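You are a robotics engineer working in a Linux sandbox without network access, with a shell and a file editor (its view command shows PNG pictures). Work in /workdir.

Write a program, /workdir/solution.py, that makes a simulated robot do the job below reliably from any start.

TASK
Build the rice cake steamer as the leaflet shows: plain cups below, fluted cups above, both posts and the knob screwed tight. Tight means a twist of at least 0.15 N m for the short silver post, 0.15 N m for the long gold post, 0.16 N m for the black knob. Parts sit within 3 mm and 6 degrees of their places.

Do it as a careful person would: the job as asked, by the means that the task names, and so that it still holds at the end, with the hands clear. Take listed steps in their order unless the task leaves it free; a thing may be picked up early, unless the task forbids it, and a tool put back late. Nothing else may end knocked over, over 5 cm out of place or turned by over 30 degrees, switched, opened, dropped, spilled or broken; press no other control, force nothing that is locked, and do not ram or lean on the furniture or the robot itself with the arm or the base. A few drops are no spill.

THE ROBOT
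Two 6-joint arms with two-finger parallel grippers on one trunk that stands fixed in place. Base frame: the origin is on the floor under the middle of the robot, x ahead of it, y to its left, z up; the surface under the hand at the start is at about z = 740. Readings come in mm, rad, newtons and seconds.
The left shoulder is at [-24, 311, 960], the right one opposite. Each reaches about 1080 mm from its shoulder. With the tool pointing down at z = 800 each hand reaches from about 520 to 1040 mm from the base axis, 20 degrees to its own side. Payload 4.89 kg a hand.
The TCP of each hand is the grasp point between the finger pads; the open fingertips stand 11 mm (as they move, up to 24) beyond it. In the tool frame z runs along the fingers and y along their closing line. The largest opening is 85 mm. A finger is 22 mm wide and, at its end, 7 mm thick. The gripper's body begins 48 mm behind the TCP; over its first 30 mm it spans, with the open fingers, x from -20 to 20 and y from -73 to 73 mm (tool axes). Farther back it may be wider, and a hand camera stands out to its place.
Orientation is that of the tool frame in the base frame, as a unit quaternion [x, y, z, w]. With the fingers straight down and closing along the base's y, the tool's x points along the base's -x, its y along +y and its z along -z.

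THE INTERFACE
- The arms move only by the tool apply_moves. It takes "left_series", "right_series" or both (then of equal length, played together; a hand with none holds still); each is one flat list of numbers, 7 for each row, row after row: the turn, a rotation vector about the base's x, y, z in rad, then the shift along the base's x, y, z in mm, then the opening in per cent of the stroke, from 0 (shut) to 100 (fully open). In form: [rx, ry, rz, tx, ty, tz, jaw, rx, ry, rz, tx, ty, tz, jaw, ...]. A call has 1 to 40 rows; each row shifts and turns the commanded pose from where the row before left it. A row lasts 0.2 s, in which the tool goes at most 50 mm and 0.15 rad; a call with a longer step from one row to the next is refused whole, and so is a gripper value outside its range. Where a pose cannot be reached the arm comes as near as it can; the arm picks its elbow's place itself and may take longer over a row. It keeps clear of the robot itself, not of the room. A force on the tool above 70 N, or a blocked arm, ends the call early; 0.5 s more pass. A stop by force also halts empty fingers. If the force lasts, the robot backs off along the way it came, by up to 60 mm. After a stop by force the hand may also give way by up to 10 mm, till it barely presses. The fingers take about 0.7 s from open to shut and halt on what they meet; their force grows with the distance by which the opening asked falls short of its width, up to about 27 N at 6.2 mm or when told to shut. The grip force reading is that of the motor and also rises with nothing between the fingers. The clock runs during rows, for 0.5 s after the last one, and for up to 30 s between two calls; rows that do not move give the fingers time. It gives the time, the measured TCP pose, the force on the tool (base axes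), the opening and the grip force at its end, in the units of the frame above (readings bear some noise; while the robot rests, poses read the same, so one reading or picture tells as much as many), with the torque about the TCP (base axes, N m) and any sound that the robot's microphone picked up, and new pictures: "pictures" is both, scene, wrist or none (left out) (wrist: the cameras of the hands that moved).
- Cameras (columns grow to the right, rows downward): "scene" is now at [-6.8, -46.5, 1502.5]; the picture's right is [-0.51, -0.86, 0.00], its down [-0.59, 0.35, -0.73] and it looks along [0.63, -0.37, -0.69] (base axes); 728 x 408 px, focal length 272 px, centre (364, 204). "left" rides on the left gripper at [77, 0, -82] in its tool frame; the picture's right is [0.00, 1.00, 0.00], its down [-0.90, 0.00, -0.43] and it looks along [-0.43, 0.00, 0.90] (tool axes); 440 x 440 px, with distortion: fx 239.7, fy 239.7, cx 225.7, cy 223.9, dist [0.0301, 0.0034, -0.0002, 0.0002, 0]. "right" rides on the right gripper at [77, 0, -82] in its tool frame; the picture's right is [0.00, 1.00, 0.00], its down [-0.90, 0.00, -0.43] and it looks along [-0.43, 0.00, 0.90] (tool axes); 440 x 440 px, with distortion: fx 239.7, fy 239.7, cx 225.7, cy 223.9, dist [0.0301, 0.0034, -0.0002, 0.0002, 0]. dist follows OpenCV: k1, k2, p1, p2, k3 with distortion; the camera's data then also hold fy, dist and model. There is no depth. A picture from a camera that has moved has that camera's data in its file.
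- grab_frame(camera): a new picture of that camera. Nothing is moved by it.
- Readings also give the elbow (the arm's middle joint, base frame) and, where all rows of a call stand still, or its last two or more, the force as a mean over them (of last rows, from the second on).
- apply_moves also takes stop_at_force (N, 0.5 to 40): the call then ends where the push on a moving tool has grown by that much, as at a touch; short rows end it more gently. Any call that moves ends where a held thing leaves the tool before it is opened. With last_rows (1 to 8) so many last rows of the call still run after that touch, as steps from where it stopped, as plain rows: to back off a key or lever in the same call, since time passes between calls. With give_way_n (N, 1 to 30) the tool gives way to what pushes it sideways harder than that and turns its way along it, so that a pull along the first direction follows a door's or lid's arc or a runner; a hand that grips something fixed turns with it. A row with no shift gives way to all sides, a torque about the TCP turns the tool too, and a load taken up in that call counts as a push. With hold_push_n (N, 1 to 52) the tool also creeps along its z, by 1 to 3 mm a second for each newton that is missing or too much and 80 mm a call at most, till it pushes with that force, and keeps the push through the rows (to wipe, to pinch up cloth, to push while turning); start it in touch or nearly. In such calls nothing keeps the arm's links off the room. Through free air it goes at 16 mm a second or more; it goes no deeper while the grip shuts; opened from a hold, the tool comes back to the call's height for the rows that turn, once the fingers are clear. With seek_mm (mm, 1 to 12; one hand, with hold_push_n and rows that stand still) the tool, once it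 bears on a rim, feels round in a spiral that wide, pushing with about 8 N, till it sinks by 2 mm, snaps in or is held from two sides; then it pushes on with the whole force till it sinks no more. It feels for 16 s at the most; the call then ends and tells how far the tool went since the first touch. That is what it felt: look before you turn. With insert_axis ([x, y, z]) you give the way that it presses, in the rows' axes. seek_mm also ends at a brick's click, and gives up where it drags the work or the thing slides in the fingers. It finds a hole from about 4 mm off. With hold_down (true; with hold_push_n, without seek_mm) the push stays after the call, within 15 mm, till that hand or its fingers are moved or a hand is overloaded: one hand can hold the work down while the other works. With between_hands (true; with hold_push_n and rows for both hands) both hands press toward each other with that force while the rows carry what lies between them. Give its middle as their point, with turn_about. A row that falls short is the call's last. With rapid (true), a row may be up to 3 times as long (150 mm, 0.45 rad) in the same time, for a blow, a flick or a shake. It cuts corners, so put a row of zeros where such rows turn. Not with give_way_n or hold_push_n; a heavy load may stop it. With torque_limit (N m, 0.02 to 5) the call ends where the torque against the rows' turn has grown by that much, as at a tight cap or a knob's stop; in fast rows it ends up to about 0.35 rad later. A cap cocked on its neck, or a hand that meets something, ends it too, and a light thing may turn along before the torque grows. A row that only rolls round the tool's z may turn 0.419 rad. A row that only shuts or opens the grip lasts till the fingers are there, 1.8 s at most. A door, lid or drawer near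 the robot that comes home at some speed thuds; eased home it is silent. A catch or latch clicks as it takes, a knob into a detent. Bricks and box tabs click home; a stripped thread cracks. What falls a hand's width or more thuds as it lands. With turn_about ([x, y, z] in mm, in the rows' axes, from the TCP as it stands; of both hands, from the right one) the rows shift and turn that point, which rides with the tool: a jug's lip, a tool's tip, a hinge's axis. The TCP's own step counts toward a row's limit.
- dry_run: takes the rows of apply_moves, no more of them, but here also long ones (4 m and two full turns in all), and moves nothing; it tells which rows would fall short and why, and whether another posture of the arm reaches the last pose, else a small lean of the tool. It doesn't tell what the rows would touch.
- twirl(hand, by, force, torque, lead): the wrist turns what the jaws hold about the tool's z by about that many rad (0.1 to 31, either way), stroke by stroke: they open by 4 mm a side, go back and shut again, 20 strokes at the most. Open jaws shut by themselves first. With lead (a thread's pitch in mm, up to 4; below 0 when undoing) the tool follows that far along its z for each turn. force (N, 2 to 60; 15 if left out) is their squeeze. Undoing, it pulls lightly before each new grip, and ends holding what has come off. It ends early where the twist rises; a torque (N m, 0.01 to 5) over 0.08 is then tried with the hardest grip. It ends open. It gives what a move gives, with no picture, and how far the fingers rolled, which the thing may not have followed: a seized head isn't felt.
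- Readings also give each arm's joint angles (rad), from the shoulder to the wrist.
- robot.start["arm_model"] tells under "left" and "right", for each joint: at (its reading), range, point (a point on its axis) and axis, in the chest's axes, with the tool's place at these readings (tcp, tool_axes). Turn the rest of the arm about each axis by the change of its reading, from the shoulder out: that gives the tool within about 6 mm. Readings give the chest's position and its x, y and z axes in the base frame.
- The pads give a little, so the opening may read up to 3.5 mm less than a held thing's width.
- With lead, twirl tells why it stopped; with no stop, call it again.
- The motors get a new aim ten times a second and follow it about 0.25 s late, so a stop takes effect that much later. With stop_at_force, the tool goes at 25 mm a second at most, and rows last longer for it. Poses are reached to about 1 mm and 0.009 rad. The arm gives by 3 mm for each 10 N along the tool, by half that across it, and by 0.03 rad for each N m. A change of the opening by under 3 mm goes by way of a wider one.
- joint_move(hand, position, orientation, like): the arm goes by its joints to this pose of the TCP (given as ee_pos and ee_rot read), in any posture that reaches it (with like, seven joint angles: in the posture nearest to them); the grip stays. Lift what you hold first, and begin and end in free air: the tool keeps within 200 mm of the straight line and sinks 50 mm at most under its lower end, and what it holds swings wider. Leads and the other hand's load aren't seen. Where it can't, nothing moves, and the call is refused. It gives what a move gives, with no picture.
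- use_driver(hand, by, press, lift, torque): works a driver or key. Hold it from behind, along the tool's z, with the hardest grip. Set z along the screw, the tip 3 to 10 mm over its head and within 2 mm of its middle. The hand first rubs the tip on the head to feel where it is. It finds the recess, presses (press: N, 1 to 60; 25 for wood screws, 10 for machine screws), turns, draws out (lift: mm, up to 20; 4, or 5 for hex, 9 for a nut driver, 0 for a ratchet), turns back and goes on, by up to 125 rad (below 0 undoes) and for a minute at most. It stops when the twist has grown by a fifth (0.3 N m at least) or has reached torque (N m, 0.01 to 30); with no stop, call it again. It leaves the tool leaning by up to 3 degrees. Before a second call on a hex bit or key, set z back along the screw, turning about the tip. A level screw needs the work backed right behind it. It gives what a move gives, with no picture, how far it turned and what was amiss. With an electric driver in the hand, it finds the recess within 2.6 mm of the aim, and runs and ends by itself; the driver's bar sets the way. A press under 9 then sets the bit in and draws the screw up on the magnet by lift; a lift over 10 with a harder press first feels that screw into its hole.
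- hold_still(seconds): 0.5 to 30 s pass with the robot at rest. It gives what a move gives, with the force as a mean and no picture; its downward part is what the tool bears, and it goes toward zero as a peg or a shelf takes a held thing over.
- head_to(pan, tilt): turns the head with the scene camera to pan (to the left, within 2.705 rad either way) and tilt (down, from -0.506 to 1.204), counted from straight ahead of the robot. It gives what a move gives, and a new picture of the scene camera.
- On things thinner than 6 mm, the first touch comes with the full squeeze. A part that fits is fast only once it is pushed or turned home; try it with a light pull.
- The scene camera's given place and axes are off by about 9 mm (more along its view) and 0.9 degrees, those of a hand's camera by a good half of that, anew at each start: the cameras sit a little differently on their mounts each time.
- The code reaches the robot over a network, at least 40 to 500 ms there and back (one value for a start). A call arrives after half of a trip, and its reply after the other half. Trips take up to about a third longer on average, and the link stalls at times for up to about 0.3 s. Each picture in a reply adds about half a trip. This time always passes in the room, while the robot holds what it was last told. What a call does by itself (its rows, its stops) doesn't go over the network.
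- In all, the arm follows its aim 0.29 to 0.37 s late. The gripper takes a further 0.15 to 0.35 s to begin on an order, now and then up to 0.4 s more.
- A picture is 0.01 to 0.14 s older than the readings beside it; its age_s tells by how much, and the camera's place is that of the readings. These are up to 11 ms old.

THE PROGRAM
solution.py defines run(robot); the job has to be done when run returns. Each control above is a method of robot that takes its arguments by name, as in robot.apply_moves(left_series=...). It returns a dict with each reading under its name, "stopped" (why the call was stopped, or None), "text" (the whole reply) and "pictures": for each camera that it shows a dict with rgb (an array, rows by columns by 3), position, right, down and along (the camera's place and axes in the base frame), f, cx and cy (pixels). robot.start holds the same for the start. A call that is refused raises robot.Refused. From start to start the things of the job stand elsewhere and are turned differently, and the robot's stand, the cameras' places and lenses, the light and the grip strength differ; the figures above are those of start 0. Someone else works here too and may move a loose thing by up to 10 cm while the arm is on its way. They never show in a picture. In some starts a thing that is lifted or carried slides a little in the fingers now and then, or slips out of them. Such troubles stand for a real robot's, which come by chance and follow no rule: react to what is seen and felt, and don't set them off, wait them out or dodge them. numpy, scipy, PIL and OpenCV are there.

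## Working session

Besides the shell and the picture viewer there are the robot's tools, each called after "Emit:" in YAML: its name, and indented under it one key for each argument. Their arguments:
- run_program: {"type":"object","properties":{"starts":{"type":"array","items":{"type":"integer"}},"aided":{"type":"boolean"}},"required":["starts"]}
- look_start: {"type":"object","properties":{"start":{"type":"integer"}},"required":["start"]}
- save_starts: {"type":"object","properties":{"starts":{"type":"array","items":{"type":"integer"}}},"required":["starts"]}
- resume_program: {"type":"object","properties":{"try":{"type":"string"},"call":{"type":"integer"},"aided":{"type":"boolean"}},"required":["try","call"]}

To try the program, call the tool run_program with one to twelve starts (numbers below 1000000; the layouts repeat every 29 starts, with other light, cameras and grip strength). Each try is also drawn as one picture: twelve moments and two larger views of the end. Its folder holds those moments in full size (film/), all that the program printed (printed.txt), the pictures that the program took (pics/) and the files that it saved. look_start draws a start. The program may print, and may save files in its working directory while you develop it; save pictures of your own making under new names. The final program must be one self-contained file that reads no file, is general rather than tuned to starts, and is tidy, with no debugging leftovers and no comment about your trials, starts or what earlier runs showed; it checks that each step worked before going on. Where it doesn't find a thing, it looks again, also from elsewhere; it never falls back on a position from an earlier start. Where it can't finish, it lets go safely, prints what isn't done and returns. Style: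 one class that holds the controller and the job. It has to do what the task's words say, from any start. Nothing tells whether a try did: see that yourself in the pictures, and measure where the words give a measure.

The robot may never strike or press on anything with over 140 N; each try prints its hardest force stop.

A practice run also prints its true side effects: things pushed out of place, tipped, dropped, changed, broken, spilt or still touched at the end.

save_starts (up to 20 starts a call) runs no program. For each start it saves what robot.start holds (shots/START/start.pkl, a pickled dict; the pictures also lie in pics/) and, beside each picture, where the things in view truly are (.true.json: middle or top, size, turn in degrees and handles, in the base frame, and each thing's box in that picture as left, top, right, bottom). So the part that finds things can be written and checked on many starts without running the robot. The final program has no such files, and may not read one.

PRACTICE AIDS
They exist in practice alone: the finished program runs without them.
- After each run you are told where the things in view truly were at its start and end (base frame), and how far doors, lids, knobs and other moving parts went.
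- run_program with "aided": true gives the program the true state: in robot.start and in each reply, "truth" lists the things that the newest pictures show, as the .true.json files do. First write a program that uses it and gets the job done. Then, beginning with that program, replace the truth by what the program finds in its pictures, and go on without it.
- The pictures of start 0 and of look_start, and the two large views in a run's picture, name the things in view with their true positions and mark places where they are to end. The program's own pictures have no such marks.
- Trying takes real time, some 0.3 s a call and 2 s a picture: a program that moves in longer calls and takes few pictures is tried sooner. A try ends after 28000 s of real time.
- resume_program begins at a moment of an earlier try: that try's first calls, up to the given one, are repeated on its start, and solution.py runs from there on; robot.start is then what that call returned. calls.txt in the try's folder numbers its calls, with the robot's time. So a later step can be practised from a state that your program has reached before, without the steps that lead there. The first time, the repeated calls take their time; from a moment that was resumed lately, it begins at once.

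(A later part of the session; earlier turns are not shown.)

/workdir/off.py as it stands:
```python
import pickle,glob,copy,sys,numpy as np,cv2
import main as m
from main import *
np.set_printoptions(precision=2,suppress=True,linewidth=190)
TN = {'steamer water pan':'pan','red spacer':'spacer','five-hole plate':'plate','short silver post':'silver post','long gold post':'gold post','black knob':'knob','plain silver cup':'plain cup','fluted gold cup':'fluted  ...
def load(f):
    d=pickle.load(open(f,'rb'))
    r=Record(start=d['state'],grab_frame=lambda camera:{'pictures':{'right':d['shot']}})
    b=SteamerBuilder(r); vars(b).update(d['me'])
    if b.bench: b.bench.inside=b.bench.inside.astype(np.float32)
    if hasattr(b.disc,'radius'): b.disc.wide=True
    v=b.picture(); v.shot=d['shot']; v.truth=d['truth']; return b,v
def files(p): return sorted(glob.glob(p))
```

```bash
cd /workdir && sed -n 900,1400p main.py
```

```text
            if abs(yaw - neutral) > 2.8 or stretch(place + 60 * UP, yaw, pitch) > FULL_STRETCH or pitch and gap(wrist, SHOULDER) < 310:
                continue
            if found.way == 'heaped':
                foot = place - UP * (shape.grasp + 8)
            elif not pitch:
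                foot = contact - UP * height
            elif found.way == 'upturned':
                foot = contact - axes @ attitude(yaw, lean).T @ UP * shape.radius
            else:
                foot = contact - middle * np.append(np.cos(slope) * along(found.direction), np.sin(slope))
            opening = min(width + 17, STROKE)
            merit = min(self.clearance(None, place, axes, opening), np.linalg.norm(self.axis) + 125 - gap(wrist, [0, 0]), 8)
            merit += 5 + pitch if pitch else -0.3 * (abs(yaw - neutral) + abs(ahead)) - 0.1 * abs(width - shape.width)
            merit -= 15 * any(abs(wrap(yaw - old, np.pi)) < 0.3 for old in failed)
            plans.append(Record(place=place, yaw=yaw, pitch=pitch, lean=lean, foot=foot, width=width, opening=opening,
                                merit=merit, last=found.way == 'heaped' or found.way == 'lying' and pitch))
        return max(plans, key=lambda plan: plan.merit, default=None)

    def stand_up(self, name, xy):
        """Handles a part that lies near xy, on its side, upturned or on other things, until it stands."""
        shape, failed = KINDS[name], []
        for _ in range(5):
            self.opening = STROKE
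            view = self.look_at(xy, 330 if shape.wide else 220, heading(xy - SHOULDER[:2]), -0.146)
            found = self.detect_fallen([view], name, xy, shape.radius + 55, 0.7)
            if found.score < (0.4 if shape.wide else 0.62) or len(failed) > 1:
                return
            xy = found.xy
            self.parts = [part for part in self.parts if gap(part.xy, xy) > 20]
            if shape.wide:
                rim = self.fit_rings(view, self.unhidden(view), [(shape.radius, shape.face, 1)],
                                     np.append(xy, self.table + 15), x=6, y=6, z=18)
                if rim.support > 0.8 and rim.origin[2] < self.table + 4:
                    self.parts.append(Record(name=name, xy=xy, score=1.0))
                    return
                found.xy = self.find_bore(view, shape, rim.origin)
                found.direction = heading(found.xy - xy)    # downhill, so that the fingers close across the slope
            plan = self.plan_rescue(name, found, failed)
            if plan is None:
                return
            self.opening = plan.opening
            self.travel(plan.place + UP * 55, plan.yaw, plan.pitch)
            if not min(plan.width, shape.width) - 7 < self.close_at(plan.place, plan.width) < plan.width + 7:
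                self.grip(plan.opening)
                failed.append(plan.yaw)
                continue
            self.forget_misses(xy)
            self.misses.append(Record(name=name, xy=xy))
            self.take_hold(name, self.axes.T @ (plan.foot - plan.place) * [1, 0, 1], plan.lean)
            self.shift(UP * 12, 6)
            self.set_aside()
            if plan.last:
                return
            xy, failed = self.parts.pop().xy, []

    def rescue(self, name, views):
        """Looks for a dropped part of this kind, and stands it on the bench again."""
        found = self.detect_fallen(views, name, FIELD_CENTRE, FIELD_HALF, 2.0)
        if found.score > (0.3 if KINDS[name].wide else 0.4):
            self.stand_up(name, found.xy)

    def fetch(self, name):
        """Takes a part of this kind with an upright hand, looking for it anew if it has been moved."""
        twists = [0.0, 0.12, -0.12, 0.05]
        for _ in range(20):
            known = [p for p in self.parts if p.name == name and self.missed(p) <= 5 - len(twists)]
            if known:
                part = min(known, key=lambda p: gap(p.xy, SHOULDER) + 1000 * self.missed(p) + 1000 * (p.score < SURE) * (2 - p.score))
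                doubtful = part.score < SURE and not self.missed(part)
                if doubtful or not self.pick(part):
                    self.misses.append(Record(name=name, xy=part.xy))
                    self.parts = [other for other in self.parts if other is not part]
                    self.look_round(part.xy)
                elif abs(self.held.lean) > 0.1:
                    self.set_aside()
                else:
                    return
            elif twists:
                views = self.survey(twists.pop(0))
                self.parts = self.detect(views, FIELD_CENTRE, FIELD_HALF, LOOSE)
                if not any(p.name == name and p.score > SURE and not self.missed(p) for p in self.parts):
                    self.rescue(name, views)
            else:
                break
        raise LookupError(f'no {name} could be picked up')

    # ------------------------------------------------------------------ the rod

    def find_stack(self):
        """Looks down on the stack, with an empty hand, and measures where its rod is."""
        self.opening = STROKE
        for higher in (0, 0, 90, 90):
            place = np.append(self.axis + 45 * along(self.facing), self.table + self.disc.face + 170 + higher)
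            self.travel(place, self.facing, 0.0)
            view = self.picture()
            mask = self.unhidden(view)
            found = self.fit_rings(view, mask, [(self.disc.radius, self.disc.face, 1)], np.append(self.axis, self.table),
                                   x=9, y=9, grow=0.7)
            if found.support > 0.6:
                self.axis = view.axis = found.origin[:2]
                self.last_look = view
                return view
            grid, score = self.likeness([view], [mask], self.disc, self.axis, 220, 2.0)
            if score.max() > 0.35:
                self.axis = grid.reshape(-1, 2)[score.argmax()]
        raise RuntimeError('the pan is not to be seen')

    def bring_over(self, xy, yaw):
        """Carries the load to just above a spot of the stack, and makes sure that neither has shifted."""
        if KINDS[self.held.name].wide:    # it hides all but the near rim of the pan, and that only if tipped
            disc, pose = KINDS['pan'], (np.append(xy, self.table + self.rod_top + 110), self.facing, 0.22)
        else:
            disc, pose = self.disc, (np.append(xy, self.safe_height([xy])), yaw, 0.0)
        self.travel(*pose)
        view = self.picture()
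        self.check_hold(view)
        found = self.fit_rings(view, self.beside_load(view), [(disc.radius, disc.face, 1)], np.append(self.axis, self.table),
                               x=2, y=2)
        if self.picky and (found.support < 0.6 or gap(found.origin, self.axis) > 3):
            raise RuntimeError('the pan has been moved')

    def radial_yaw(self, xy):
        """The yaw at which the fingers clear the rod from a spot on the stack."""
        return self.facing + wrap(heading(xy - self.axis) - self.facing, np.pi)

    def find_stray(self, name):
        """Where a dropped part has changed the look of the stack, if it has."""
        shape, images, free = KINDS[name], [], 1.0
        for view in (self.last_look, self.find_stack()):
            grid = level_grid(view.axis, self.table + max(self.tiers, default=0) + min(shape.face, 25), 110, 1.0)
            pixels = self.project(view, grid)
            images.append(self.sample(np.log(cv2.GaussianBlur(view.rgb, (0, 0), 1.0) + 15), pixels))
            free = free * self.sample(self.unhidden(view), pixels)
        before, after = images[0], images[1] - np.median(images[1] - images[0])
        change = np.maximum(after - cv2.dilate(before, None), cv2.erode(before, None) - after).max(-1)
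        score = local_mean((free * ramp(change, 0.03, 0.1)).astype(np.float32), free, annulus(0, shape.radius + 1, 1.0))
        score *= np.abs(np.linalg.norm(grid[..., :2] - self.axis, axis=-1) - 52) < 30
        return grid[score > 0.9 * score.max()].mean(0)[:2] if score.max() > 0.25 else None

    def pluck(self, name, xy):
        """Feels for the topmost thing at a spot of the stack, takes it by its top and puts it on the bench."""
        shape, floor = KINDS[name], self.table + max(self.tiers, default=2)
        lowest = np.append(xy, floor + tip_length(shape.width) + 2)
        self.opening = 36
        self.travel(lowest + 55 * UP, self.radial_yaw(xy), 0.0)
        self.shift(lowest - self.aim, 2, stop_at_force=2.5)
        place = np.append(xy, max(lowest[2], self.tcp[2] - (5 if 'cup' in name else 12)))
        self.shift(UP * 3)
        self.grip(min(max(shape.width, shape.top) + 14, STROKE))
        if self.close_at(place, shape.width) > 15:
            self.take_hold(name, UP * max(self.tcp[2] - floor, shape.grasp + 8), 0.0)
            self.shift(UP * 20, 4)
            self.set_aside()
        else:
            self.grip(36)

    def foot(self):
        return self.tcp + self.axes @ self.held.foot

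    def above(self, height):
        return self.foot()[2] - self.table - height

    def hold_over(self, xy, height, yaw):
        """Brings the foot of the load to a point over the stack: first across, then down."""
        point, lean = np.append(xy, self.table + height), self.held.lean
        place = point - attitude(yaw, lean) @ self.held.foot
        self.move((np.append(place[:2], self.aim[2]), yaw, lean), (place, yaw, lean))
        if gap(self.foot(), point) > 1.3:
            self.shift(0.75 * (point - self.foot()) * [1, 1, 0])

    def lower(self, height, beyond):
        """Lowers the load until it bears; returns how far it then is above the height."""
        self.shift(-UP * (self.above(height) + beyond), 2, stop_at_force=3)
        return self.above(height)

    def put_on_rod(self, name, seat):
        """Fetches a part and passes its bore over the rod, down to its seat or the start of its thread."""
        self.find_stack()
        self.fetch(name)
        self.bring_over(self.axis, self.facing)
        yaw, seat = self.facing, seat + KINDS[name].thread
        if name == 'plate' and self.tiers:
            yaw += wrap(self.holes + PLATE_DRAG - self.held.turn - yaw, PITCH)
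        self.hold_over(self.axis, self.rod_top + 5 - KINDS[name].mouth, yaw)
        self.lower(seat, 6)
        for reach in (3, 5, 4):
            before = self.above(seat)
            if before > 3:
                self.play([STILL] * 5, hold_push_n=6)
                if self.above(seat) > max(3, before - 3):
                    self.play([STILL] * 3, hold_push_n=7, seek_mm=reach)
                elif self.above(seat) > 3:
                    self.lower(seat, 6)
        if abs(self.above(seat)) > 3:
            if name == 'knob':    # it looks much the same whichever way up it is
                self.withdraw()
                self.stand_up(name, self.parts.pop().xy)
            raise RuntimeError(f'the {name} does not go down on the rod')

    def slide_on(self, name, seat):
        self.persist(self.put_on_rod, name, seat)
        if name == 'cover' or self.tiers:
            self.disc.radius, self.disc.face = KINDS[name].radius, seat + KINDS[name].face
        below = self.holes
        if name == 'plate':
            self.holes = self.angles[0] + self.held.turn
            self.tiers.append(seat + KINDS[name].face)
        self.let_go(self.table + self.rod_top + 35 - self.tcp[2])
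        if name == 'plate' and len(self.tiers) > 1:
            self.persist(self.line_up, seat, below + PLATE_DRAG)

    def line_up(self, seat, direction):
        """Turns the upper plate by its hub until one of its holes lies in this direction."""
        shape = KINDS['plate']
        for _ in range(3):
            self.find_holes()
            turn = wrap(direction - self.holes, PITCH)
            if abs(turn) < 0.04:
                return
            place = np.append(self.axis, self.table + seat + shape.grasp + 4)
            self.opening = shape.width + 12
            self.travel(place + 30 * UP, self.facing, 0.0)
            self.close_at(place, shape.width)
            self.roll(turn, 0.05)
            self.holes += turn
            self.grip(shape.width + 12)

    def regrip(self, name, height):
        """Opens, winds the wrist back by whole flats of the part, and shuts again at this height."""
        shape = KINDS[name]
        flat = 2 * np.pi / shape.facets
        self.grip(shape.width + 10)
        self.roll(flat * int((self.state['right_joint angles'][6] + ROLL_RANGE) / flat), 0.41,
                  self.table + height + shape.grasp - self.aim[2])
        return abs(self.grip(0) - shape.width) < 4

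    def tighten(self, name, seat):
        """Runs the part down its thread, then turns it in small steps; tells whether it came tight.

        The downward push keeps the pan from turning along.
        """
        run = 2 * np.pi * KINDS[name].thread
        turned, twists, hindered = 0.0, [0.0], False
        while turned < run + 4 * np.pi and len(twists) < 150:
            wrist, before = self.state['right_joint angles'][6], self.angles[0]
            strained = sum(twist > 0.12 for twist in twists)
            if twists[-1] >= TWIST and np.sort(twists)[-2] > 0.1 or strained > 24:
                return np.mean(np.sort(twists)[-2:]) > 0.165
            if wrist > ROLL_RANGE - 0.2 or self.tcp[2] < self.table + seat + KINDS[name].grasp - 4.5:
                if not self.regrip(name, seat + max(0, run - turned) / (2 * np.pi)):
                    return False
                continue
            if turned < run - 0.55 and not hindered:
                hindered = bool(self.roll(-min(ROLL_RANGE - wrist, run - 0.4 - turned), 0.3, hold_push_n=5, torque_limit=0.14))
            else:
                self.roll(-0.05 if twists[-1] > 0.07 else -0.12, 0.12, hold_push_n=9 + strained / 4, hold_down=True)
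                twists.append(self.state['right_wrist_torque'][2])
                hindered = len(twists) < 4 or max(twists[-3:]) > 0.07
            turned += before - self.angles[0]
        return False

    def screw_on(self, name, seat):
        self.persist(self.put_on_rod, name, seat)
        load, self.held = self.held, None
        try:
            tight = self.tighten(name, seat)
        finally:
            self.held, self.rod_top = load, seat + KINDS[name].top
            self.let_go(self.table + self.rod_top + 35 - self.tcp[2])
        if not tight:
            raise RuntimeError(f'the {name} does not come tight')

    # ------------------------------------------------------------------ the cups

    def find_holes(self):
        """Measures where the top plate is and, from the small holes between the large ones, its turn."""
        view = self.find_stack()
        turns = self.holes + np.radians(np.arange(-36, 36, 0.5))
        spots = (DOTS * np.exp(1j * turns)[:, None])[..., None] + np.append(0, 4.2 * np.exp(1j * np.arange(8) * np.pi / 4))
        points = np.stack([spots.real, spots.imag, np.full(spots.shape, self.tiers[-1])], -1) + np.append(self.axis, self.table)
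        pixels = self.project(view, points).reshape(len(turns), -1, 2)
        light = self.sample(np.log(cv2.GaussianBlur(view.rgb.mean(2), (0, 0), 0.8) + 10), pixels).reshape(spots.shape)
        free = self.sample(self.unhidden(view), pixels).reshape(spots.shape).min(-1)
        score = (np.clip(np.sort(light[..., 1:], -1)[..., 1] - light[..., 0], 0, 0.3) * free).sum(1)
        if score.max() < 0.5:
            raise RuntimeError('the holes of the plate are not to be seen')
        self.holes = np.average(turns, weights=np.maximum(score - 0.7 * score.max(), 0))
        return view

    def hole(self, index):
        return self.axis + HOLE_CIRCLE * along(self.holes + index * PITCH)

    def place_cup(self, name, seat):
        """Puts a cup into the farthest empty hole, so that no cup is carried over another."""
        self.find_holes()
        self.fetch(name)
        index = max(set(range(5)) - self.filled, key=lambda i: gap(self.hole(i), self.tcp))
        xy = self.hole(index)
        yaw = self.radial_yaw(xy)
        self.bring_over(xy, yaw)
        self.hold_over(xy, self.tiers[-1] + 4, yaw)
        for _ in range(3):
            if self.lower(seat, 0.5) < 2.5:
                break
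            self.shift(np.append(xy - self.foot()[:2], 3))
        else:
            raise RuntimeError(f'the {name} does not go into its hole')
        if along(yaw) @ (xy - self.axis) < 0:    # else the post hides the cup
            self.check_hold(self.picture(), seated=True)
        self.filled.add(index)
        self.let_go(25)

    def inspect(self, name, seat):
        """Compares the holes with what was put into them, and takes out cups that sit badly."""
        view = self.find_holes()
        mask, strays = self.unhidden(view), []
        for index in range(5):
            middle = np.append(self.hole(index), self.table + self.tiers[-1])
            bare = self.fit_rings(view, mask, [(HOLE_RADIUS, 0, -1)], middle, x=1.5, y=1.5).support
            rim = self.fit_rings(view, mask, [(KINDS[name].radius, KINDS[name].face - CUP_SINK, 0)], middle,
                                 channel=2 * (KINDS[name].colour == 'gold'), x=5, y=5)
            if bare > 0.78 and rim.support < 0.5:
                self.filled.discard(index)
            elif index not in self.filled:
                strays.append(index)
            elif (gap(rim.origin, middle) > 2.8 or rim.support < 0.4) and index not in self.redone:
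                self.redone.add(index)
                strays.append(index)
        for index in strays:
            self.filled.discard(index)
            self.pluck(name, self.hole(index))

    def fill(self, name, seat):
        self.filled, self.redone = set(), set()
        for _ in range(12):
            self.persist(self.place_cup, name, seat, tidy=self.inspect)
            if len(self.filled) == 5:
                self.persist(self.inspect, name, seat)
            if len(self.filled) == 5:
                return
        raise RuntimeError(f'the {name}s do not stay in their holes')

    # ------------------------------------------------------------------ the job

    def withdraw(self):
        """Lifts the hand clear and puts down what it holds."""
        self.shift(UP * max(0, self.safe_height([self.tcp])[0] - self.tcp[2]), 8)
        if self.held:
            self.set_aside()

    def recover(self, name, spot):
        """Looks for a part that was dropped near a spot, and clears it off the stack or off other parts."""
        if KINDS[name].wide:
            self.rescue(name, self.survey(0.0))
            return
        stray = self.find_stray(name)
        if stray is None:
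            self.look_round(spot)
        else:
            self.pluck(name, stray)

    def persist(self, step, *arguments, tidy=None):
        """Does a step; after a setback it clears up and tries again."""
        for attempt in range(6):
            self.picky = attempt < 3
            try:
                if attempt:
                    spot, lost, self.lost = self.tcp[:2], self.lost, None
                    self.withdraw()
                    if lost:
                        self.recover(lost, spot)
                    if tidy:
                        tidy(*arguments)
                return step(*arguments)
            except (RuntimeError, self.robot.Refused) as trouble:
                print(f'Setback: {trouble}.')
        raise RuntimeError('the setbacks do not end')

    def build(self):
        steps = list(STEPS)
        try:
            self.prepare()
            while steps:
                name, seat = steps[0]
                action = self.fill if 'cup' in name else self.screw_on if KINDS[name].thread else self.slide_on
                action(name, seat)
                steps.pop(0)
            print('The steamer is built.')
        except (RuntimeError, LookupError, self.robot.Refused) as trouble:
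            print(f'Given up: {trouble}. Not done: {", ".join(name for name, _ in steps)}.')
        try:
            self.withdraw()
            self.opening = STROKE
            self.shift(UP * 60)
        except (RuntimeError, self.robot.Refused) as trouble:
            print(f'The hand is not clear: {trouble}.')


def run(robot):
    SteamerBuilder(robot).build()
```

```bash
cd /workdir && cat dev.py exp4.py exp5.py && cat rng.sh drops.sh show.py verify.py && ls runs | tail -30
```

```text
import pickle, sys, traceback
np.set_printoptions(precision=1, suppress=True, linewidth=200)
TN = {'steamer water pan':'pan','red spacer':'spacer','five-hole plate':'plate','short silver post':'silver post','long gold post':'gold post','black knob':'knob','plain silver cup':'plain cup','fluted gold cup':'fluted cup','cone drip cover':'cover'}
def caller(k):
    f = sys._getframe(k); out = []
    while f and len(out) < 2:
        if f.f_code.co_name not in ('play', 'wrapped', '<genexpr>', '<listcomp>'): out.append(f.f_code.co_name)
        f = f.f_back
    return out
class Spy:
    def __init__(s, r, log): s.r = r; s.start = r.start; s.Refused = r.Refused; s.n = 0; s.log = log; s.truth = []
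    def __getattr__(s, name):
        def f(**kw):
            out = getattr(s.r, name)(**kw); s.n += 1; s.last = out
            if name == 'grab_frame': s.truth = out.get('truth', [])
            else:
                extra = [l[:130] for l in out['text'].split('\n') if l and not l.startswith(('left_', 'right_', 'chest', 'head', 'clock', 'right joints', 'left joints'))]
                s.log.write(f"  #{s.n} t={out['clock']} {'<'.join(caller(2))} rows={len(kw.get('right_series', []))//7} {({k: v for k, v in kw.items() if 'series' not in k}) or ''} p={out['right_ee_pos']} F={out['right_wrist_force']} Tz={out['right_wrist_torque'][2]} w={out['right_width']} g={out['right_gripper_force']} q7={out['right_joint angles'][6]} {extra or ''}\n"); s.log.flush()
            return out
        return f
class Dev(SteamerBuilder):
    def __init__(s, robot):
        s.log = open('log.txt', 'w'); super().__init__(Spy(robot, s.log))
    def note(s, *a):
        s.log.write(f'{s.robot.n} ' + ' '.join(f'{x:.2f}' if isinstance(x, (float, np.floating)) else str(x) for x in a) + '\n'); s.log.flush()
    def true(s, name, near):
        T = [t for t in s.robot.truth if TN.get(t['name']) == name]
        return min(T, key=lambda t: np.linalg.norm(np.subtract(t['centre'][:len(near)], near))) if T else None
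    def picture(s):
        v = super().picture(); tag = caller(2)[0]
        st = {k: x for k, x in vars(s).items() if k not in ('robot', 'log', 'state', 'bench', 'last_look')}
        if s.bench: st['bench'] = Record(inside=np.minimum(s.bench.inside, 255).astype(np.uint8), room=np.minimum(getattr(s.bench, 'room', 0), 255).astype(np.uint8))
        pickle.dump(dict(shot=s.robot.last['pictures']['right'], state={k: x for k, x in s.state.items() if k != 'pictures'}, truth=s.robot.truth, me=st), open(f'v{s.robot.n:04d}_{tag}.pkl', 'wb'))
        return v
    def fit_rings(s, view, mask, rings, origin, *a, **k):
        r = super().fit_rings(view, mask, rings, origin, *a, **k); tag = caller(2)[0]; extra = []
        if tag == 'check_hold':
            t = s.true(s.held.name, s.tcp)
            extra = [s.held.name, 'tilt', np.degrees(r.tilt)] + (['true', abs(t['tilt'] - abs(np.degrees(s.angles[1])))] if t else [])
        if tag == 'find_stack':
            t = s.true('pan', origin); extra = ['err', r.origin[:2] - t['centre'][:2]] if t else []
        s.note('fit', tag, r.support, 'd', float(np.linalg.norm(r.origin - origin)), 'grow', float(r.grow), *extra); return r
    def measure(s, view, name, xy):
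        r = super().measure(view, name, xy); t = s.true(name, xy)
        s.note('measure', name, xy, *(['NONE', t and t['centre']] if r is None else ['err', r - t['centre'][:2]] if t else [r])); return r
    def calibrate(s, xy):
        r = super().calibrate(xy); s.note('calib', r, s.table, s.mount[:3], s.mount[3:] * 1000); return r
    def chart(s, *a):
        super().chart(*a); s.note('chart', [(p.name, *map(int, p.xy), round(float(p.score), 2)) for p in s.parts])
    def find_holes(s):
        old = s.holes; v = super().find_holes(); t = s.true('plate', [*s.axis, 745 + s.tiers[-1]])
        s.note('holes', np.degrees(s.holes - old), np.degrees(wrap(np.radians(t['yaw'] + 18) - s.holes, PITCH)) if t else ''); return v
    def lower(s, *a):
        r = super().lower(*a); s.note('lower', s.held.name, r); return r
    def detect_fallen(s, *a):
        r = super().detect_fallen(*a); t = s.true(a[1], r.xy) if r.score else None
        s.note('FALLEN', a[1], *([r.way, float(r.score), np.degrees(r.direction), r.xy] if r.score else []), *(['true', t['centre'], t['tilt']] if t else [])); return r
    def plan_rescue(s, *a):
        r = super().plan_rescue(*a); s.note('PLAN', *([r.yaw, float(r.pitch), float(r.merit)] if r else [None])); return r
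    def set_aside(s):
        s.note('ASIDE', s.held.name, s.held.lean); super().set_aside(); s.note('at', s.parts[-1].xy)
    def pluck(s, *a):
        s.note('TAKEOUT', *a); super().pluck(*a)
    def find_stray(s, name):
        r = super().find_stray(name); t = s.true(name, r) if r is not None else None
        s.note('STRAY', name, r, *(['true', t['centre'], t['tilt']] if t else [])); return r
    def withdraw(s):
        s.note('WITHDRAW'); s.picture(); super().withdraw()
    def tighten(s, name, seat):
        s.tw, s.turned = [], 0.0; r = super().tighten(name, seat); s.note('TIGHT' if r else 'NOT TIGHT', name, s.turned, 'z', s.tcp[2] - s.table - seat - KINDS[name].grasp, s.tw); return r
    def roll(s, angle, *a, **k):
        b = s.angles[0]; r = super().roll(angle, *a, **k)
        if 'hold_push_n' in k: s.turned += b - s.angles[0]
        if 'hold_down' in k: s.tw.append(int(round(100 * s.state['right_wrist_torque'][2])))
        elif r: s.tw.append('stop')
        return r
def run(robot):
    d = Dev(robot)
    try: d.build(); d.find_stack()
    except Exception: print(traceback.format_exc()[-900:])

class Exp(Dev):
    chance = {'plain cup': 0.3, 'fluted cup': 0.3, 'plate': 0.6, 'cover': 0.5, 'knob': 0.7, 'spacer': 0.3, 'silver post': 0.4, 'gold post': 0.4}
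    fresh = False; rng = None; drops = 0; calm = 0
    def pick(s, part):
        r = super().pick(part)
        if s.rng is None: s.rng = np.random.default_rng(int(abs(s.axis[0]) * 100) + 7)
        s.calm -= 1
        s.fresh = r and s.calm <= 0 and s.rng.random() < s.chance[part.name]; return r
    def play(s, rows, **k):
        if not s.fresh or not s.held or len(rows) < 7: return super().play(rows, **k)
        n = int(len(rows) * s.rng.uniform(0.15, 0.62)); s.fresh = False; s.calm = 3; jaw = 100 * (s.held.width + 7) / STROKE; name = s.held.name
        s.state = s.robot.apply_moves(right_series=[float(v) for i, r in enumerate(rows[:n + 5]) for v in (*r, jaw if i >= n else 0)])
        s.follow(rows[:n + 5], {}); s.robot.hold_still(seconds=1.5); s.picture()
        at = s.aim - np.sum(rows[n:n + 5], 0)[3:]
        w = [(*map(int, t['centre']), round(t['tilt'])) for t in s.robot.truth if TN.get(t['name']) == name]
        s.note('DROPPED', name, f'row {n}/{len(rows)} at', at.round(), 'R', gap(at, s.axis), 'now', [x for x in w if x[3] > 4 or gap(x, at) < 70])
        return super().play([STILL])
def run(robot):
    d = Exp(robot)
    try: d.build(); d.find_stack()
    except Exception: print(traceback.format_exc()[-900:])

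class Exp(Dev):
    chance = {'plain cup': 0.35, 'fluted cup': 0.35, 'plate': 0.2, 'cover': 0.7, 'knob': 0.0, 'spacer': 0.6, 'silver post': 0.3, 'gold post': 0.3}
    zone = {'plain cup': (52, 85), 'fluted cup': (52, 85), 'plate': (100, 200), 'cover': (130, 220), 'knob': (100, 200), 'spacer': (30, 110), 'silver post': (30, 110), 'gold post': (30, 110)}
    fresh = False; rng = None; calm = 0
    def pick(s, part):
        r = super().pick(part)
        if s.rng is None: s.rng = np.random.default_rng(int(abs(s.axis[0]) * 100) + 11)
        s.calm -= 1
        s.fresh = r and s.calm <= 0 and s.rng.random() < s.chance[part.name]; s.limit = s.rng.uniform(*s.zone[part.name]); return r
    def play(s, rows, **k):
        if not s.fresh or not s.held or len(rows) < 7: return super().play(rows, **k)
        path = s.aim + np.cumsum(np.array(rows)[:, 3:], 0); inside = np.flatnonzero(np.linalg.norm(path[:, :2] - s.axis, axis=1) < s.limit)
        if not len(inside): return super().play(rows, **k)
        n = max(0, inside[0] - KINDS[s.held.name].wide); rows = [*rows, *[STILL] * 5]
        s.fresh = False; s.calm = 3; jaw = 100 * (s.held.width + 7) / STROKE; name = s.held.name
        s.state = s.robot.apply_moves(right_series=[float(v) for i, r in enumerate(rows[:n + 5]) for v in (*r, jaw if i >= n else 0)])
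        s.follow(rows[:n + 5], {}); s.robot.hold_still(seconds=1.5); s.picture()
        w = [(*map(int, t['centre']), round(t['tilt']), 'R', int(gap(t['centre'], s.axis))) for t in s.robot.truth if TN.get(t['name']) == name]
        s.note('DROPPED', name, f'row {n}/{len(rows)} at', path[n].round(), 'R', gap(path[n], s.axis), 'filled', len(s.filled), 'now', [x for x in w if x[3] > 4 or x[5] < 130])
        return super().play([STILL])
def run(robot):
    d = Exp(robot)
    try: d.build(); d.find_stack()
    except Exception: print(traceback.format_exc()[-900:])
# rng.sh run first last
awk -v a=$2 -v b=$3 '{n=$1; sub("#","",n); if (n+0>=a && n+0<=b) print}' runs/$1/log.txt | grep -v "fit inspect\|fit measure" | sed 's/ Tz=.* w=/ w=/; s/ g=.*q7=[-0-9.]*//; s/ t=[0-9.]*//; s/the force on the tool changed.*/touch/; s/(right hand)//; s/rows=[0-9]* *//; s/{.*} //; s/^  //' | cut -c1-${W:-130}
for d in "$@"; do echo "== $d"; grep -E '^[0-9]+ (DROPPED|STRAY|FALLEN|PLAN|TAKEOUT|ASIDE|at |measure.*NONE)' $d/log.txt | sed 's/  */ /g' | cut -c1-170 | tr '\n' '|' | sed 's/|\([0-9]* DROPPED\)/\n\1/g' | cut -c1-${W:-1500}; echo; done
import sys,re,numpy as np
for d in sys.argv[1:]:
    print('==',d); out=[]
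    for l in open(d+'/log.txt'):
        l=l.strip(); w=l.split()
        if l.startswith('#'):
            last=l[:22]
            if 'stopped' in l and 'force on the tool changed' not in l and 'torque grew' not in l or 'sound' in l or 'heard' in l: out.append(l[:40]+l[l.index('q7'):][:130]) if 'seek_mm' not in l else None
            if 'seek_mm' in l: out.append(w[0]+' seek '+(re.findall(r'touch: (\[.*?\])',l) or [l[-120:]])[0])
            continue
        if w[1]=='fit':
            if w[2]=='check_hold':
                t=float(w[w.index('tilt')+1]); tt=float(w[-1]) if 'true' in w else 0
                if float(w[3])<0.5 or float(w[5])>3.5 or t>3 or tt>3: out.append(l)
            elif w[2]=='find_stack':
                e=np.array(re.search(r'\[(.*)\]',l)[1].split(),float) if '[' in l else np.zeros(1)
                if float(w[3])<0.65 or float(w[5])>2 or np.abs(e).max()>1.5: out.append(l)
            elif w[2]=='measure':
                if float(w[3])<0.55: out.append(l)
            continue
        if w[1]=='measure':
            m=re.match(r'.*err \[(.*)\]',l)
            if m and np.abs(np.array(m[1].split(),float)).max()<1.3 or l.count('[')==2 and 'err' not in l and 'NONE' not in l: continue
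        if w[1]=='holes' and (len(w)<4 or abs(float(w[3]))<1.3) and abs(float(w[2]))<1.5: continue
        if w[1]=='lower' and 'cup' in l and abs(float(w[-1]))<1.3: continue
        if w[1]=='chart': out.append(f'{w[0]} chart {l.count("(")}'); continue
        out.append(l[:200])
    print(' | '.join(out)); print('  end',last)
from off import *
for run in sys.argv[1:]:
    cups={}; last={}
    for f in files(run+'/v*.pkl'):
        d=pickle.load(open(f,'rb')); me=d['me']; ax=me['axis']
        if ax is None or me['held'] is not None: continue
        T=[t for t in d['truth'] if t['name'] in TN and gap(t['centre'],ax)<75]
        pl=[t for t in T if TN[t['name']]=='plate']
        for t in T:
            n=TN[t['name']]
            if 'cup' in n:
                z=775 if n[0]=='p' else 825
                p=min(pl,key=lambda p:abs(p['centre'][2]-z-5),default=None)
                if p is None or abs(p['centre'][2]-z-5)>4: continue
                a=heading(np.subtract(t['centre'],p['centre']))-np.radians(p['yaw']+18); k=int(np.round(a/PITCH))%5
                off=gap(t['centre'],np.array(p['centre'][:2])+52*along(np.radians(p['yaw']+18)+k*PITCH))
                cups[n[0],k]=(round(off,1),int(t['centre'][2]-z),round(t['tilt']))
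            else: last[n+('2' if n=='plate' and t['centre'][2]>800 else '')]=(int(t['centre'][2]),round(t['tilt']))
    a=np.array(list(cups.values()))
    print(run[5:],len(cups),'cups off<=',a[:,0].max(),'dz',a[:,1].min(),a[:,1].max(),'tilt<=',a[:,2].max(),' '.join(f'{k[:4]}{v}' for k,v in last.items()).replace(' ',''))
022_start12
022_start8
023_start14
023_start15
023_start16
023_start17
023_start18
023_start21
023_start22
023_start23
023_start24
023_start25
024_start11
024_start2
024_start21
024_start26
024_start27
024_start28
025_start11
025_start13
025_start2
025_start26
025_start28
025_start4
026_start11
026_start13
026_start2
026_start26
026_start28
026_start4
```

```bash
cd /workdir && grep -nE '^[0-9]+ ' runs/026_start11/log.txt | grep -v "fit " | tail -32 | cut -d: -f2- | cut -c1-170; echo; grep -E '^[0-9]+ (holes|DROPPED|TAKEOUT|STRAY|TIGHT|WITHDRAW)' runs/026_start26/log.txt | tail -32 | cut -c1-120
```

```text
553 ASIDE fluted cup 0.00
557 at [ 560. -448.]
559 holes 0.37 -0.45
561 holes -0.04 -0.41
563 measure fluted cup [ 556. -448.] err [-0.5  0.7]
566 measure fluted cup [ 555.5 -448.3] err [-0.2  0.2]
573 lower fluted cup -0.59
578 holes 0.17 -0.58
582 measure cover [ 536. -718.] err [-0.5 -0.2]
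585 measure cover [ 536.5 -719.2] err [-0.1 -0.4]
592 lower cover -0.21
598 measure knob [ 606. -334.] err [0.  0.8]
601 measure knob [ 606.  -334.2] err [-0.3  0.6]
607 lower knob 5.60
609 WITHDRAW
611 ASIDE knob -0.00
615 at [ 580. -440.]
617 FALLEN knob lying 0.85 231.00 [ 582.1 -439.3] true [582.0, -439.0, 755.0] 38
617 PLAN -0.16 0.00 7.88
621 ASIDE knob 0.00
625 at [ 600. -376.]
627 FALLEN knob lying 0.84 239.40 [ 600.7 -376.7] true [600.0, -376.0, 755.0] 38
627 PLAN 1.04 0.61 13.61
631 ASIDE knob -0.96
636 at [ 660. -404.]
636 WITHDRAW
642 measure knob [ 660. -404.] NONE None
646 measure knob [ 644. -402.] [ 643.2 -402.2]
649 measure knob [ 643.2 -402.2] err [-1.7  1.7]
655 lower knob 1.60
671 NOT TIGHT knob 19.10 z 1.69 []
673 WITHDRAW

345 WITHDRAW
349 STRAY gold post [ 748.5 -475.2] true [753.0, -471.0, 835.0] 78
349 TAKEOUT gold post [ 748.5 -475.2]
441 DROPPED gold post row 9/18 at [ 762. -455.  906.] R 29.84 filled 5 now [(721, -452, 829, 69, 'R', 70)]
442 WITHDRAW
446 STRAY gold post [ 746.3 -435.9] true [721.0, -452.0, 829.0] 69
446 TAKEOUT gold post [ 746.3 -435.9]
544 TIGHT gold post 25.36 z -1.00 [4, 7, 5, 13, 20, 12, 25]
548 holes -26.44 -0.29
558 DROPPED fluted cup row 15/28 at [ 727. -499.  963.] R 73.37 filled 0 now [(750, -496, 832, 36, 'R', 51)]
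559 WITHDRAW
563 STRAY fluted cup [ 754.5 -490.3] true [750.0, -496.0, 832.0] 36
563 TAKEOUT fluted cup [ 754.5 -490.3]
572 holes 6.05 -0.34
572 TAKEOUT fluted cup [ 753.3 -503.6]
581 holes 7.72 -0.07
596 holes -0.00 -0.06
611 holes -0.09 0.02
621 DROPPED fluted cup row 15/28 at [ 731. -483.  963.] R 67.32 filled 2 now [(732, -487, 838, 0, 'R', 67), (826, -520, 
622 WITHDRAW
626 STRAY fluted cup [ 734.9 -487.1] true [732.0, -487.0, 838.0] 0
626 TAKEOUT fluted cup [ 734.9 -487.1]
639 holes 0.09 -0.06
639 TAKEOUT fluted cup [ 765.3 -516.5]
652 holes -0.08 0.01
669 holes -0.14 0.16
686 holes 0.21 -0.05
702 holes -0.06 0.01
714 DROPPED cover row 7/20 at [ 668. -605.  973.] R 182.61 filled 5 now []
715 WITHDRAW
809 TIGHT knob 38.57 z -1.20 [3, 1, 9, 5, 8, 12, 13, 15, 12, 9, 15, 15, 14, 17, 20, 18, 16, 22, 21, 25]
811 WITHDRAW
```

```bash
cd /workdir && W=150 bash rng.sh 026_start11 604 676; python - <<'E'
from off import *
for f in files('runs/026_start11/v06*.pkl'):
    d=pickle.load(open(f,'rb'))
    print(f[-24:], [(t['centre'],t['tilt'],t['yaw']) for t in d['truth'] if 'knob' in t['name']])
E
```

```text
#604 move<travel p=[680.3, -559.3, 953.6] F=[-0.9, 0.7, 0.2] w=32.6 
605 fit bring_over 0.90 d 0.56 grow 0.00
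#606 move<hold_over p=[681.4, -559.6, 943.3] F=[-0.5, -0.1, -0.4] w=32.6 
#607 shift<lower p=[681.0, -560.2, 938.2] F=[-1.0, 0.5, 1.0] w=32.6 ["stopped in row 6 : touch
607 lower knob 5.60
#608 put_on_rod<persist p=[681.4, -560.3, 937.8] F=[-1.2, -0.4, 7.2] w=32.4 
#609 put_on_rod<persist p=[682.6, -561.5, 928.7] F=[-1.1, -1.1, 1.2] w=31.8 ['the right tool went since the first touch: [1.1, -1.2, -9.0]', 'stopped 
609 WITHDRAW
#611 shift<withdraw p=[682.8, -561.7, 953.2] F=[0.1, -0.4, 0.0] w=31.8 
611 ASIDE knob -0.00
#612 move<travel p=[581.5, -440.2, 785.0] F=[0.0, 0.5, -0.5] w=31.8 
#613 shift<set_aside p=[581.6, -440.2, 767.9] F=[0.1, -0.7, 0.7] w=31.8 ["stopped in row 12 : touch
#614 grip<let_go p=[581.6, -440.2, 767.9] F=[0.4, -0.1, 0.1] w=40.8 
#615 shift<let_go p=[581.1, -439.9, 801.5] F=[-0.6, -0.4, 0.3] w=40.8 
615 at [ 580. -440.]
#616 move<travel p=[644.1, -441.4, 869.0] F=[-0.1, -0.6, 2.6] w=84.9 
617 FALLEN knob lying 0.85 231.00 [ 582.1 -439.3] true [582.0, -439.0, 755.0] 38
617 PLAN -0.16 0.00 7.88
#618 move<travel p=[582.3, -438.9, 826.4] F=[-0.1, 0.2, 1.1] w=49.2 
#619 shift<close_at p=[582.1, -439.1, 770.8] F=[-0.5, -0.2, -0.2] w=49.2 
#620 grip<close_at p=[582.1, -439.1, 770.7] F=[-0.2, 0.1, -0.8] w=33.3 
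#621 shift<stand_up p=[582.1, -439.1, 783.2] F=[-0.6, 0.0, -1.1] w=33.3 
621 ASIDE knob 0.00
#622 move<travel p=[600.6, -376.3, 787.2] F=[0.4, 0.0, -0.4] w=33.3 
#623 shift<set_aside p=[599.9, -375.7, 770.9] F=[-0.5, -0.6, 1.1] w=33.3 ["stopped in row 12 : touch
#624 grip<let_go p=[599.9, -375.7, 770.9] F=[-0.1, -0.2, -0.6] w=42.8 
#625 shift<let_go p=[599.8, -376.0, 804.8] F=[0.1, -0.2, 0.2] w=42.8 
625 at [ 600. -376.]
#626 move<travel p=[664.2, -370.9, 868.8] F=[0.0, -0.2, 0.3] w=85.5 
627 FALLEN knob lying 0.84 239.40 [ 600.7 -376.7] true [600.0, -376.0, 755.0] 38
627 PLAN 1.04 0.61 13.61
#628 move<travel p=[595.9, -384.6, 823.4] F=[-0.1, 0.6, 0.1] w=48.5 
#629 shift<close_at p=[595.1, -385.3, 768.0] F=[0.9, -1.0, 0.7] w=48.5 
#630 grip<close_at p=[595.2, -385.3, 768.1] F=[0.6, 0.5, -0.1] w=33.2 
#631 shift<stand_up p=[595.6, -385.2, 779.6] F=[0.3, -0.2, 0.1] w=33.2 
631 ASIDE knob -0.96
#632 move<travel p=[635.7, -402.4, 951.5] F=[-0.7, -0.1, 0.2] w=33.2 
#633 move<travel p=[647.4, -408.3, 779.9] F=[-0.5, 0.0, 0.6] w=33.2 
#634 shift<set_aside p=[647.3, -408.2, 767.9] F=[0.0, 0.4, 0.3] w=33.2 ["stopped in row 9 : touch
#635 grip<let_go p=[647.3, -408.1, 767.9] F=[-0.6, -0.1, -0.4] w=42.0 
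#636 shift<let_go p=[646.5, -407.5, 801.6] F=[-0.5, -0.5, 1.9] w=42.0 
636 at [ 660. -404.]
636 WITHDRAW
#638 shift<withdraw p=[646.7, -407.6, 951.7] F=[0.8, 0.4, 0.2] w=42.0 
#639 move<travel p=[713.8, -587.6, 1033.5] F=[0.2, 0.9, -0.4] w=84.9 
640 fit find_stack 0.99 d 1.41 grow 0.23 err [ 0.  -0.4]
#641 move<travel p=[659.7, -404.1, 857.1] F=[0.1, 0.2, 1.1] w=47.4 
642 measure knob [ 660. -404.] NONE None
#643 move<travel p=[711.1, -402.8, 1010.7] F=[-0.7, 0.1, 0.5] w=85.2 
#645 move<travel p=[644.2, -403.3, 857.9] F=[-0.7, 0.2, -0.6] w=47.3 
646 measure knob [ 644. -402.] [ 643.2 -402.2]
#647 move<pick p=[643.7, -402.5, 793.8] F=[0.9, 0.0, 0.5] w=47.3 
#648 shift<pick p=[642.9, -402.8, 768.6] F=[-0.2, 0.5, 0.7] w=47.3 
649 measure knob [ 643.2 -402.2] err [-1.7  1.7]
#650 grip<pick p=[642.9, -402.8, 768.6] F=[0.0, -0.3, 0.4] w=31.0 
#651 shift<pick p=[643.1, -402.8, 780.6] F=[0.8, 0.8, -0.7] w=31.0 
#652 move<travel p=[677.3, -559.2, 953.4] F=[0.1, 0.0, -0.3] w=30.4 
653 fit bring_over 0.90 d 0.51 grow 0.00
#654 move<hold_over p=[678.1, -558.2, 943.6] F=[-0.2, -0.7, 0.0] w=30.4 
#655 shift<lower p=[678.1, -558.4, 934.2] F=[-0.4, -0.3, 1.1] w=30.4 ["stopped in row 7 : touch
655 lower knob 1.60
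#656 roll<roll p=[678.3, -559.1, 934.0] F=[0.2, -1.3, 3.5] w=30.4 
#657 grip<regrip p=[678.2, -558.9, 934.1] F=[-0.9, 0.1, 0.2] w=41.3 
#658 roll<roll p=[678.3, -558.5, 931.7] F=[0.0, 0.5, 0.0] w=41.3 
#659 grip<regrip p=[678.3, -558.5, 931.6] F=[0.4, 0.6, 0.2] w=31.5 
#660 roll<roll p=[678.3, -559.0, 931.4] F=[-0.8, 0.4, 4.5] w=31.5 
#661 grip<regrip p=[678.3, -559.0, 931.5] F=[1.0, 0.2, 1.0] w=40.6 
#662 roll<roll p=[678.0, -558.5, 930.0] F=[0.0, -0.6, 0.3] w=40.6 
#663 grip<regrip p=[678.1, -558.5, 930.0] F=[0.5, 0.3, -0.5] w=31.5 
#664 roll<roll p=[678.5, -559.1, 929.8] F=[-0.2, -1.5, 6.0] w=31.5 
#665 grip<regrip p=[678.5, -559.0, 929.8] F=[0.6, -0.5, 0.3] w=41.1 
#666 roll<roll p=[678.5, -558.6, 929.6] F=[-0.1, 1.0, 0.7] w=41.1 
#667 grip<regrip p=[678.4, -558.3, 929.6] F=[0.8, -0.3, -0.4] w=31.6 
#668 roll<roll p=[678.6, -558.5, 929.5] F=[-0.3, -1.4, 4.2] w=31.6 
#669 grip<regrip p=[678.5, -558.4, 929.6] F=[-0.9, -0.9, 0.8] w=41.2 ['heard: thud']
#670 roll<roll p=[678.6, -558.1, 928.5] F=[-0.4, -0.8, 1.0] w=41.2 
#671 grip<regrip p=[677.7, -558.7, 928.7] F=[-0.8, 0.3, -0.4] w=5.6 
671 NOT TIGHT knob 19.10 z 1.69 []
#672 grip<let_go p=[677.9, -558.5, 928.7] F=[0.8, 0.8, -0.5] w=39.9 
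#673 shift<let_go p=[677.9, -558.7, 957.0] F=[-1.0, -0.7, -0.1] w=39.9 
673 WITHDRAW
#675 shift<withdraw p=[677.8, -558.4, 963.5] F=[-0.6, -0.1, 0.1] w=39.9 
#676 shift<build p=[677.8, -558.5, 1023.3] F=[0.0, 0.2, -0.7] w=84.6 
6_start11/v0601_pick.pkl [([606.0, -335.0, 755.0], 38, -133.0)]
t11/v0605_bring_over.pkl [([680.0, -559.0, 940.0], 37, -133.0)]
art11/v0610_withdraw.pkl [([683.0, -562.0, 916.0], 37, -138.0)]
tart11/v0617_look_at.pkl [([582.0, -439.0, 755.0], 38, -101.0)]
tart11/v0627_look_at.pkl [([600.0, -376.0, 755.0], 38, -88.0)]
art11/v0637_withdraw.pkl [([644.0, -403.0, 752.0], 180, 143.0)]
t11/v0640_find_stack.pkl [([644.0, -403.0, 752.0], 180, 143.0)]
6_start11/v0642_pick.pkl []
tart11/v0644_look_at.pkl [([644.0, -403.0, 752.0], 180, 143.0)]
6_start11/v0646_pick.pkl []
6_start11/v0649_pick.pkl [([644.0, -403.0, 752.0], 180, 143.0)]
t11/v0653_bring_over.pkl [([678.0, -560.0, 941.0], 179, 141.0)]
art11/v0674_withdraw.pkl [([868.0, -473.0, 752.0], 0, 177.0)]
t11/v0678_find_stack.pkl [([868.0, -473.0, 752.0], 0, 177.0)]
```

```bash
cd /workdir && cat off.py mont.py | head -60; python - <<'E'
from off import *
import glob
fs=['runs/026_start11/v0598_pick.pkl','runs/026_start11/v0601_pick.pkl','runs/026_start11/v0605_bring_over.pkl','runs/026_start11/v0617_look_at.pkl','runs/026_start11/v0646_pick.pkl','runs/026_start11/v0649_pick.pkl','runs/026_start11/v0653_bring_over.pkl']
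g=sorted(glob.glob('runs/026_start28/v*_pick.pkl'))[-2:]+sorted(glob.glob('runs/026_start28/v*_bring_over.pkl'))[-1:]
tiles=[]
for f in fs+g:
    d=pickle.load(open(f,'rb')); im=d['shot']['rgb']
    im=(255*(im/255.)**0.6).astype(np.uint8)[120:340,115:335][::-1,::-1] if 0 else (255*(im/255.)**0.6).astype(np.uint8)[110:330,115:335]
    tiles.append(cv2.resize(im,None,fx=1.6,fy=1.6,interpolation=cv2.INTER_CUBIC))
rows=[np.hstack(tiles[:5]),np.hstack(tiles[5:])]
cv2.imwrite('k.png',np.vstack(rows)[...,::-1])
E
```

```text
import pickle,glob,copy,sys,numpy as np,cv2
import main as m
from main import *
np.set_printoptions(precision=2,suppress=True,linewidth=190)
TN = {'steamer water pan':'pan','red spacer':'spacer','five-hole plate':'plate','short silver post':'silver post','long gold post':'gold post','black knob':'knob','plain silver cup':'plain cup','fluted gold cup':'fluted cup','cone drip cover':'cover'}
def load(f):
    d=pickle.load(open(f,'rb'))
    r=Record(start=d['state'],grab_frame=lambda camera:{'pictures':{'right':d['shot']}})
    b=SteamerBuilder(r); vars(b).update(d['me'])
    if b.bench: b.bench.inside=b.bench.inside.astype(np.float32)
    if hasattr(b.disc,'radius'): b.disc.wide=True
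    v=b.picture(); v.shot=d['shot']; v.truth=d['truth']; return b,v
def files(p): return sorted(glob.glob(p))
import sys,cv2,numpy as np,pickle,glob
def load(f):
    if f.endswith('.pkl'):
        r=pickle.load(open(f,'rb')); return cv2.cvtColor((r.get('shot') or list(r['pictures'].values())[0])['rgb'],cv2.COLOR_RGB2BGR)
    return cv2.imread(f)
out,cols,scale,flip=sys.argv[1],int(sys.argv[2]),float(sys.argv[3]),int(sys.argv[4])
ims=[]
for f in sys.argv[5:]:
    im=load(f)
    if flip: im=im[::-1,::-1]
    im=cv2.resize(im,None,fx=scale,fy=scale,interpolation=cv2.INTER_CUBIC if scale>1 else cv2.INTER_AREA)
    cv2.putText(im,f.split('/')[-1][:28],(3,14),0,0.5,(0,255,255),1)
    ims.append(im)
H=max(i.shape[0] for i in ims);W=max(i.shape[1] for i in ims)
ims=[cv2.copyMakeBorder(i,0,H-i.shape[0],0,W-i.shape[1],0) for i in ims]
while len(ims)%cols: ims.append(ims[0]*0)
cv2.imwrite(out,np.vstack([np.hstack(ims[i:i+cols]) for i in range(0,len(ims),cols)]))
```

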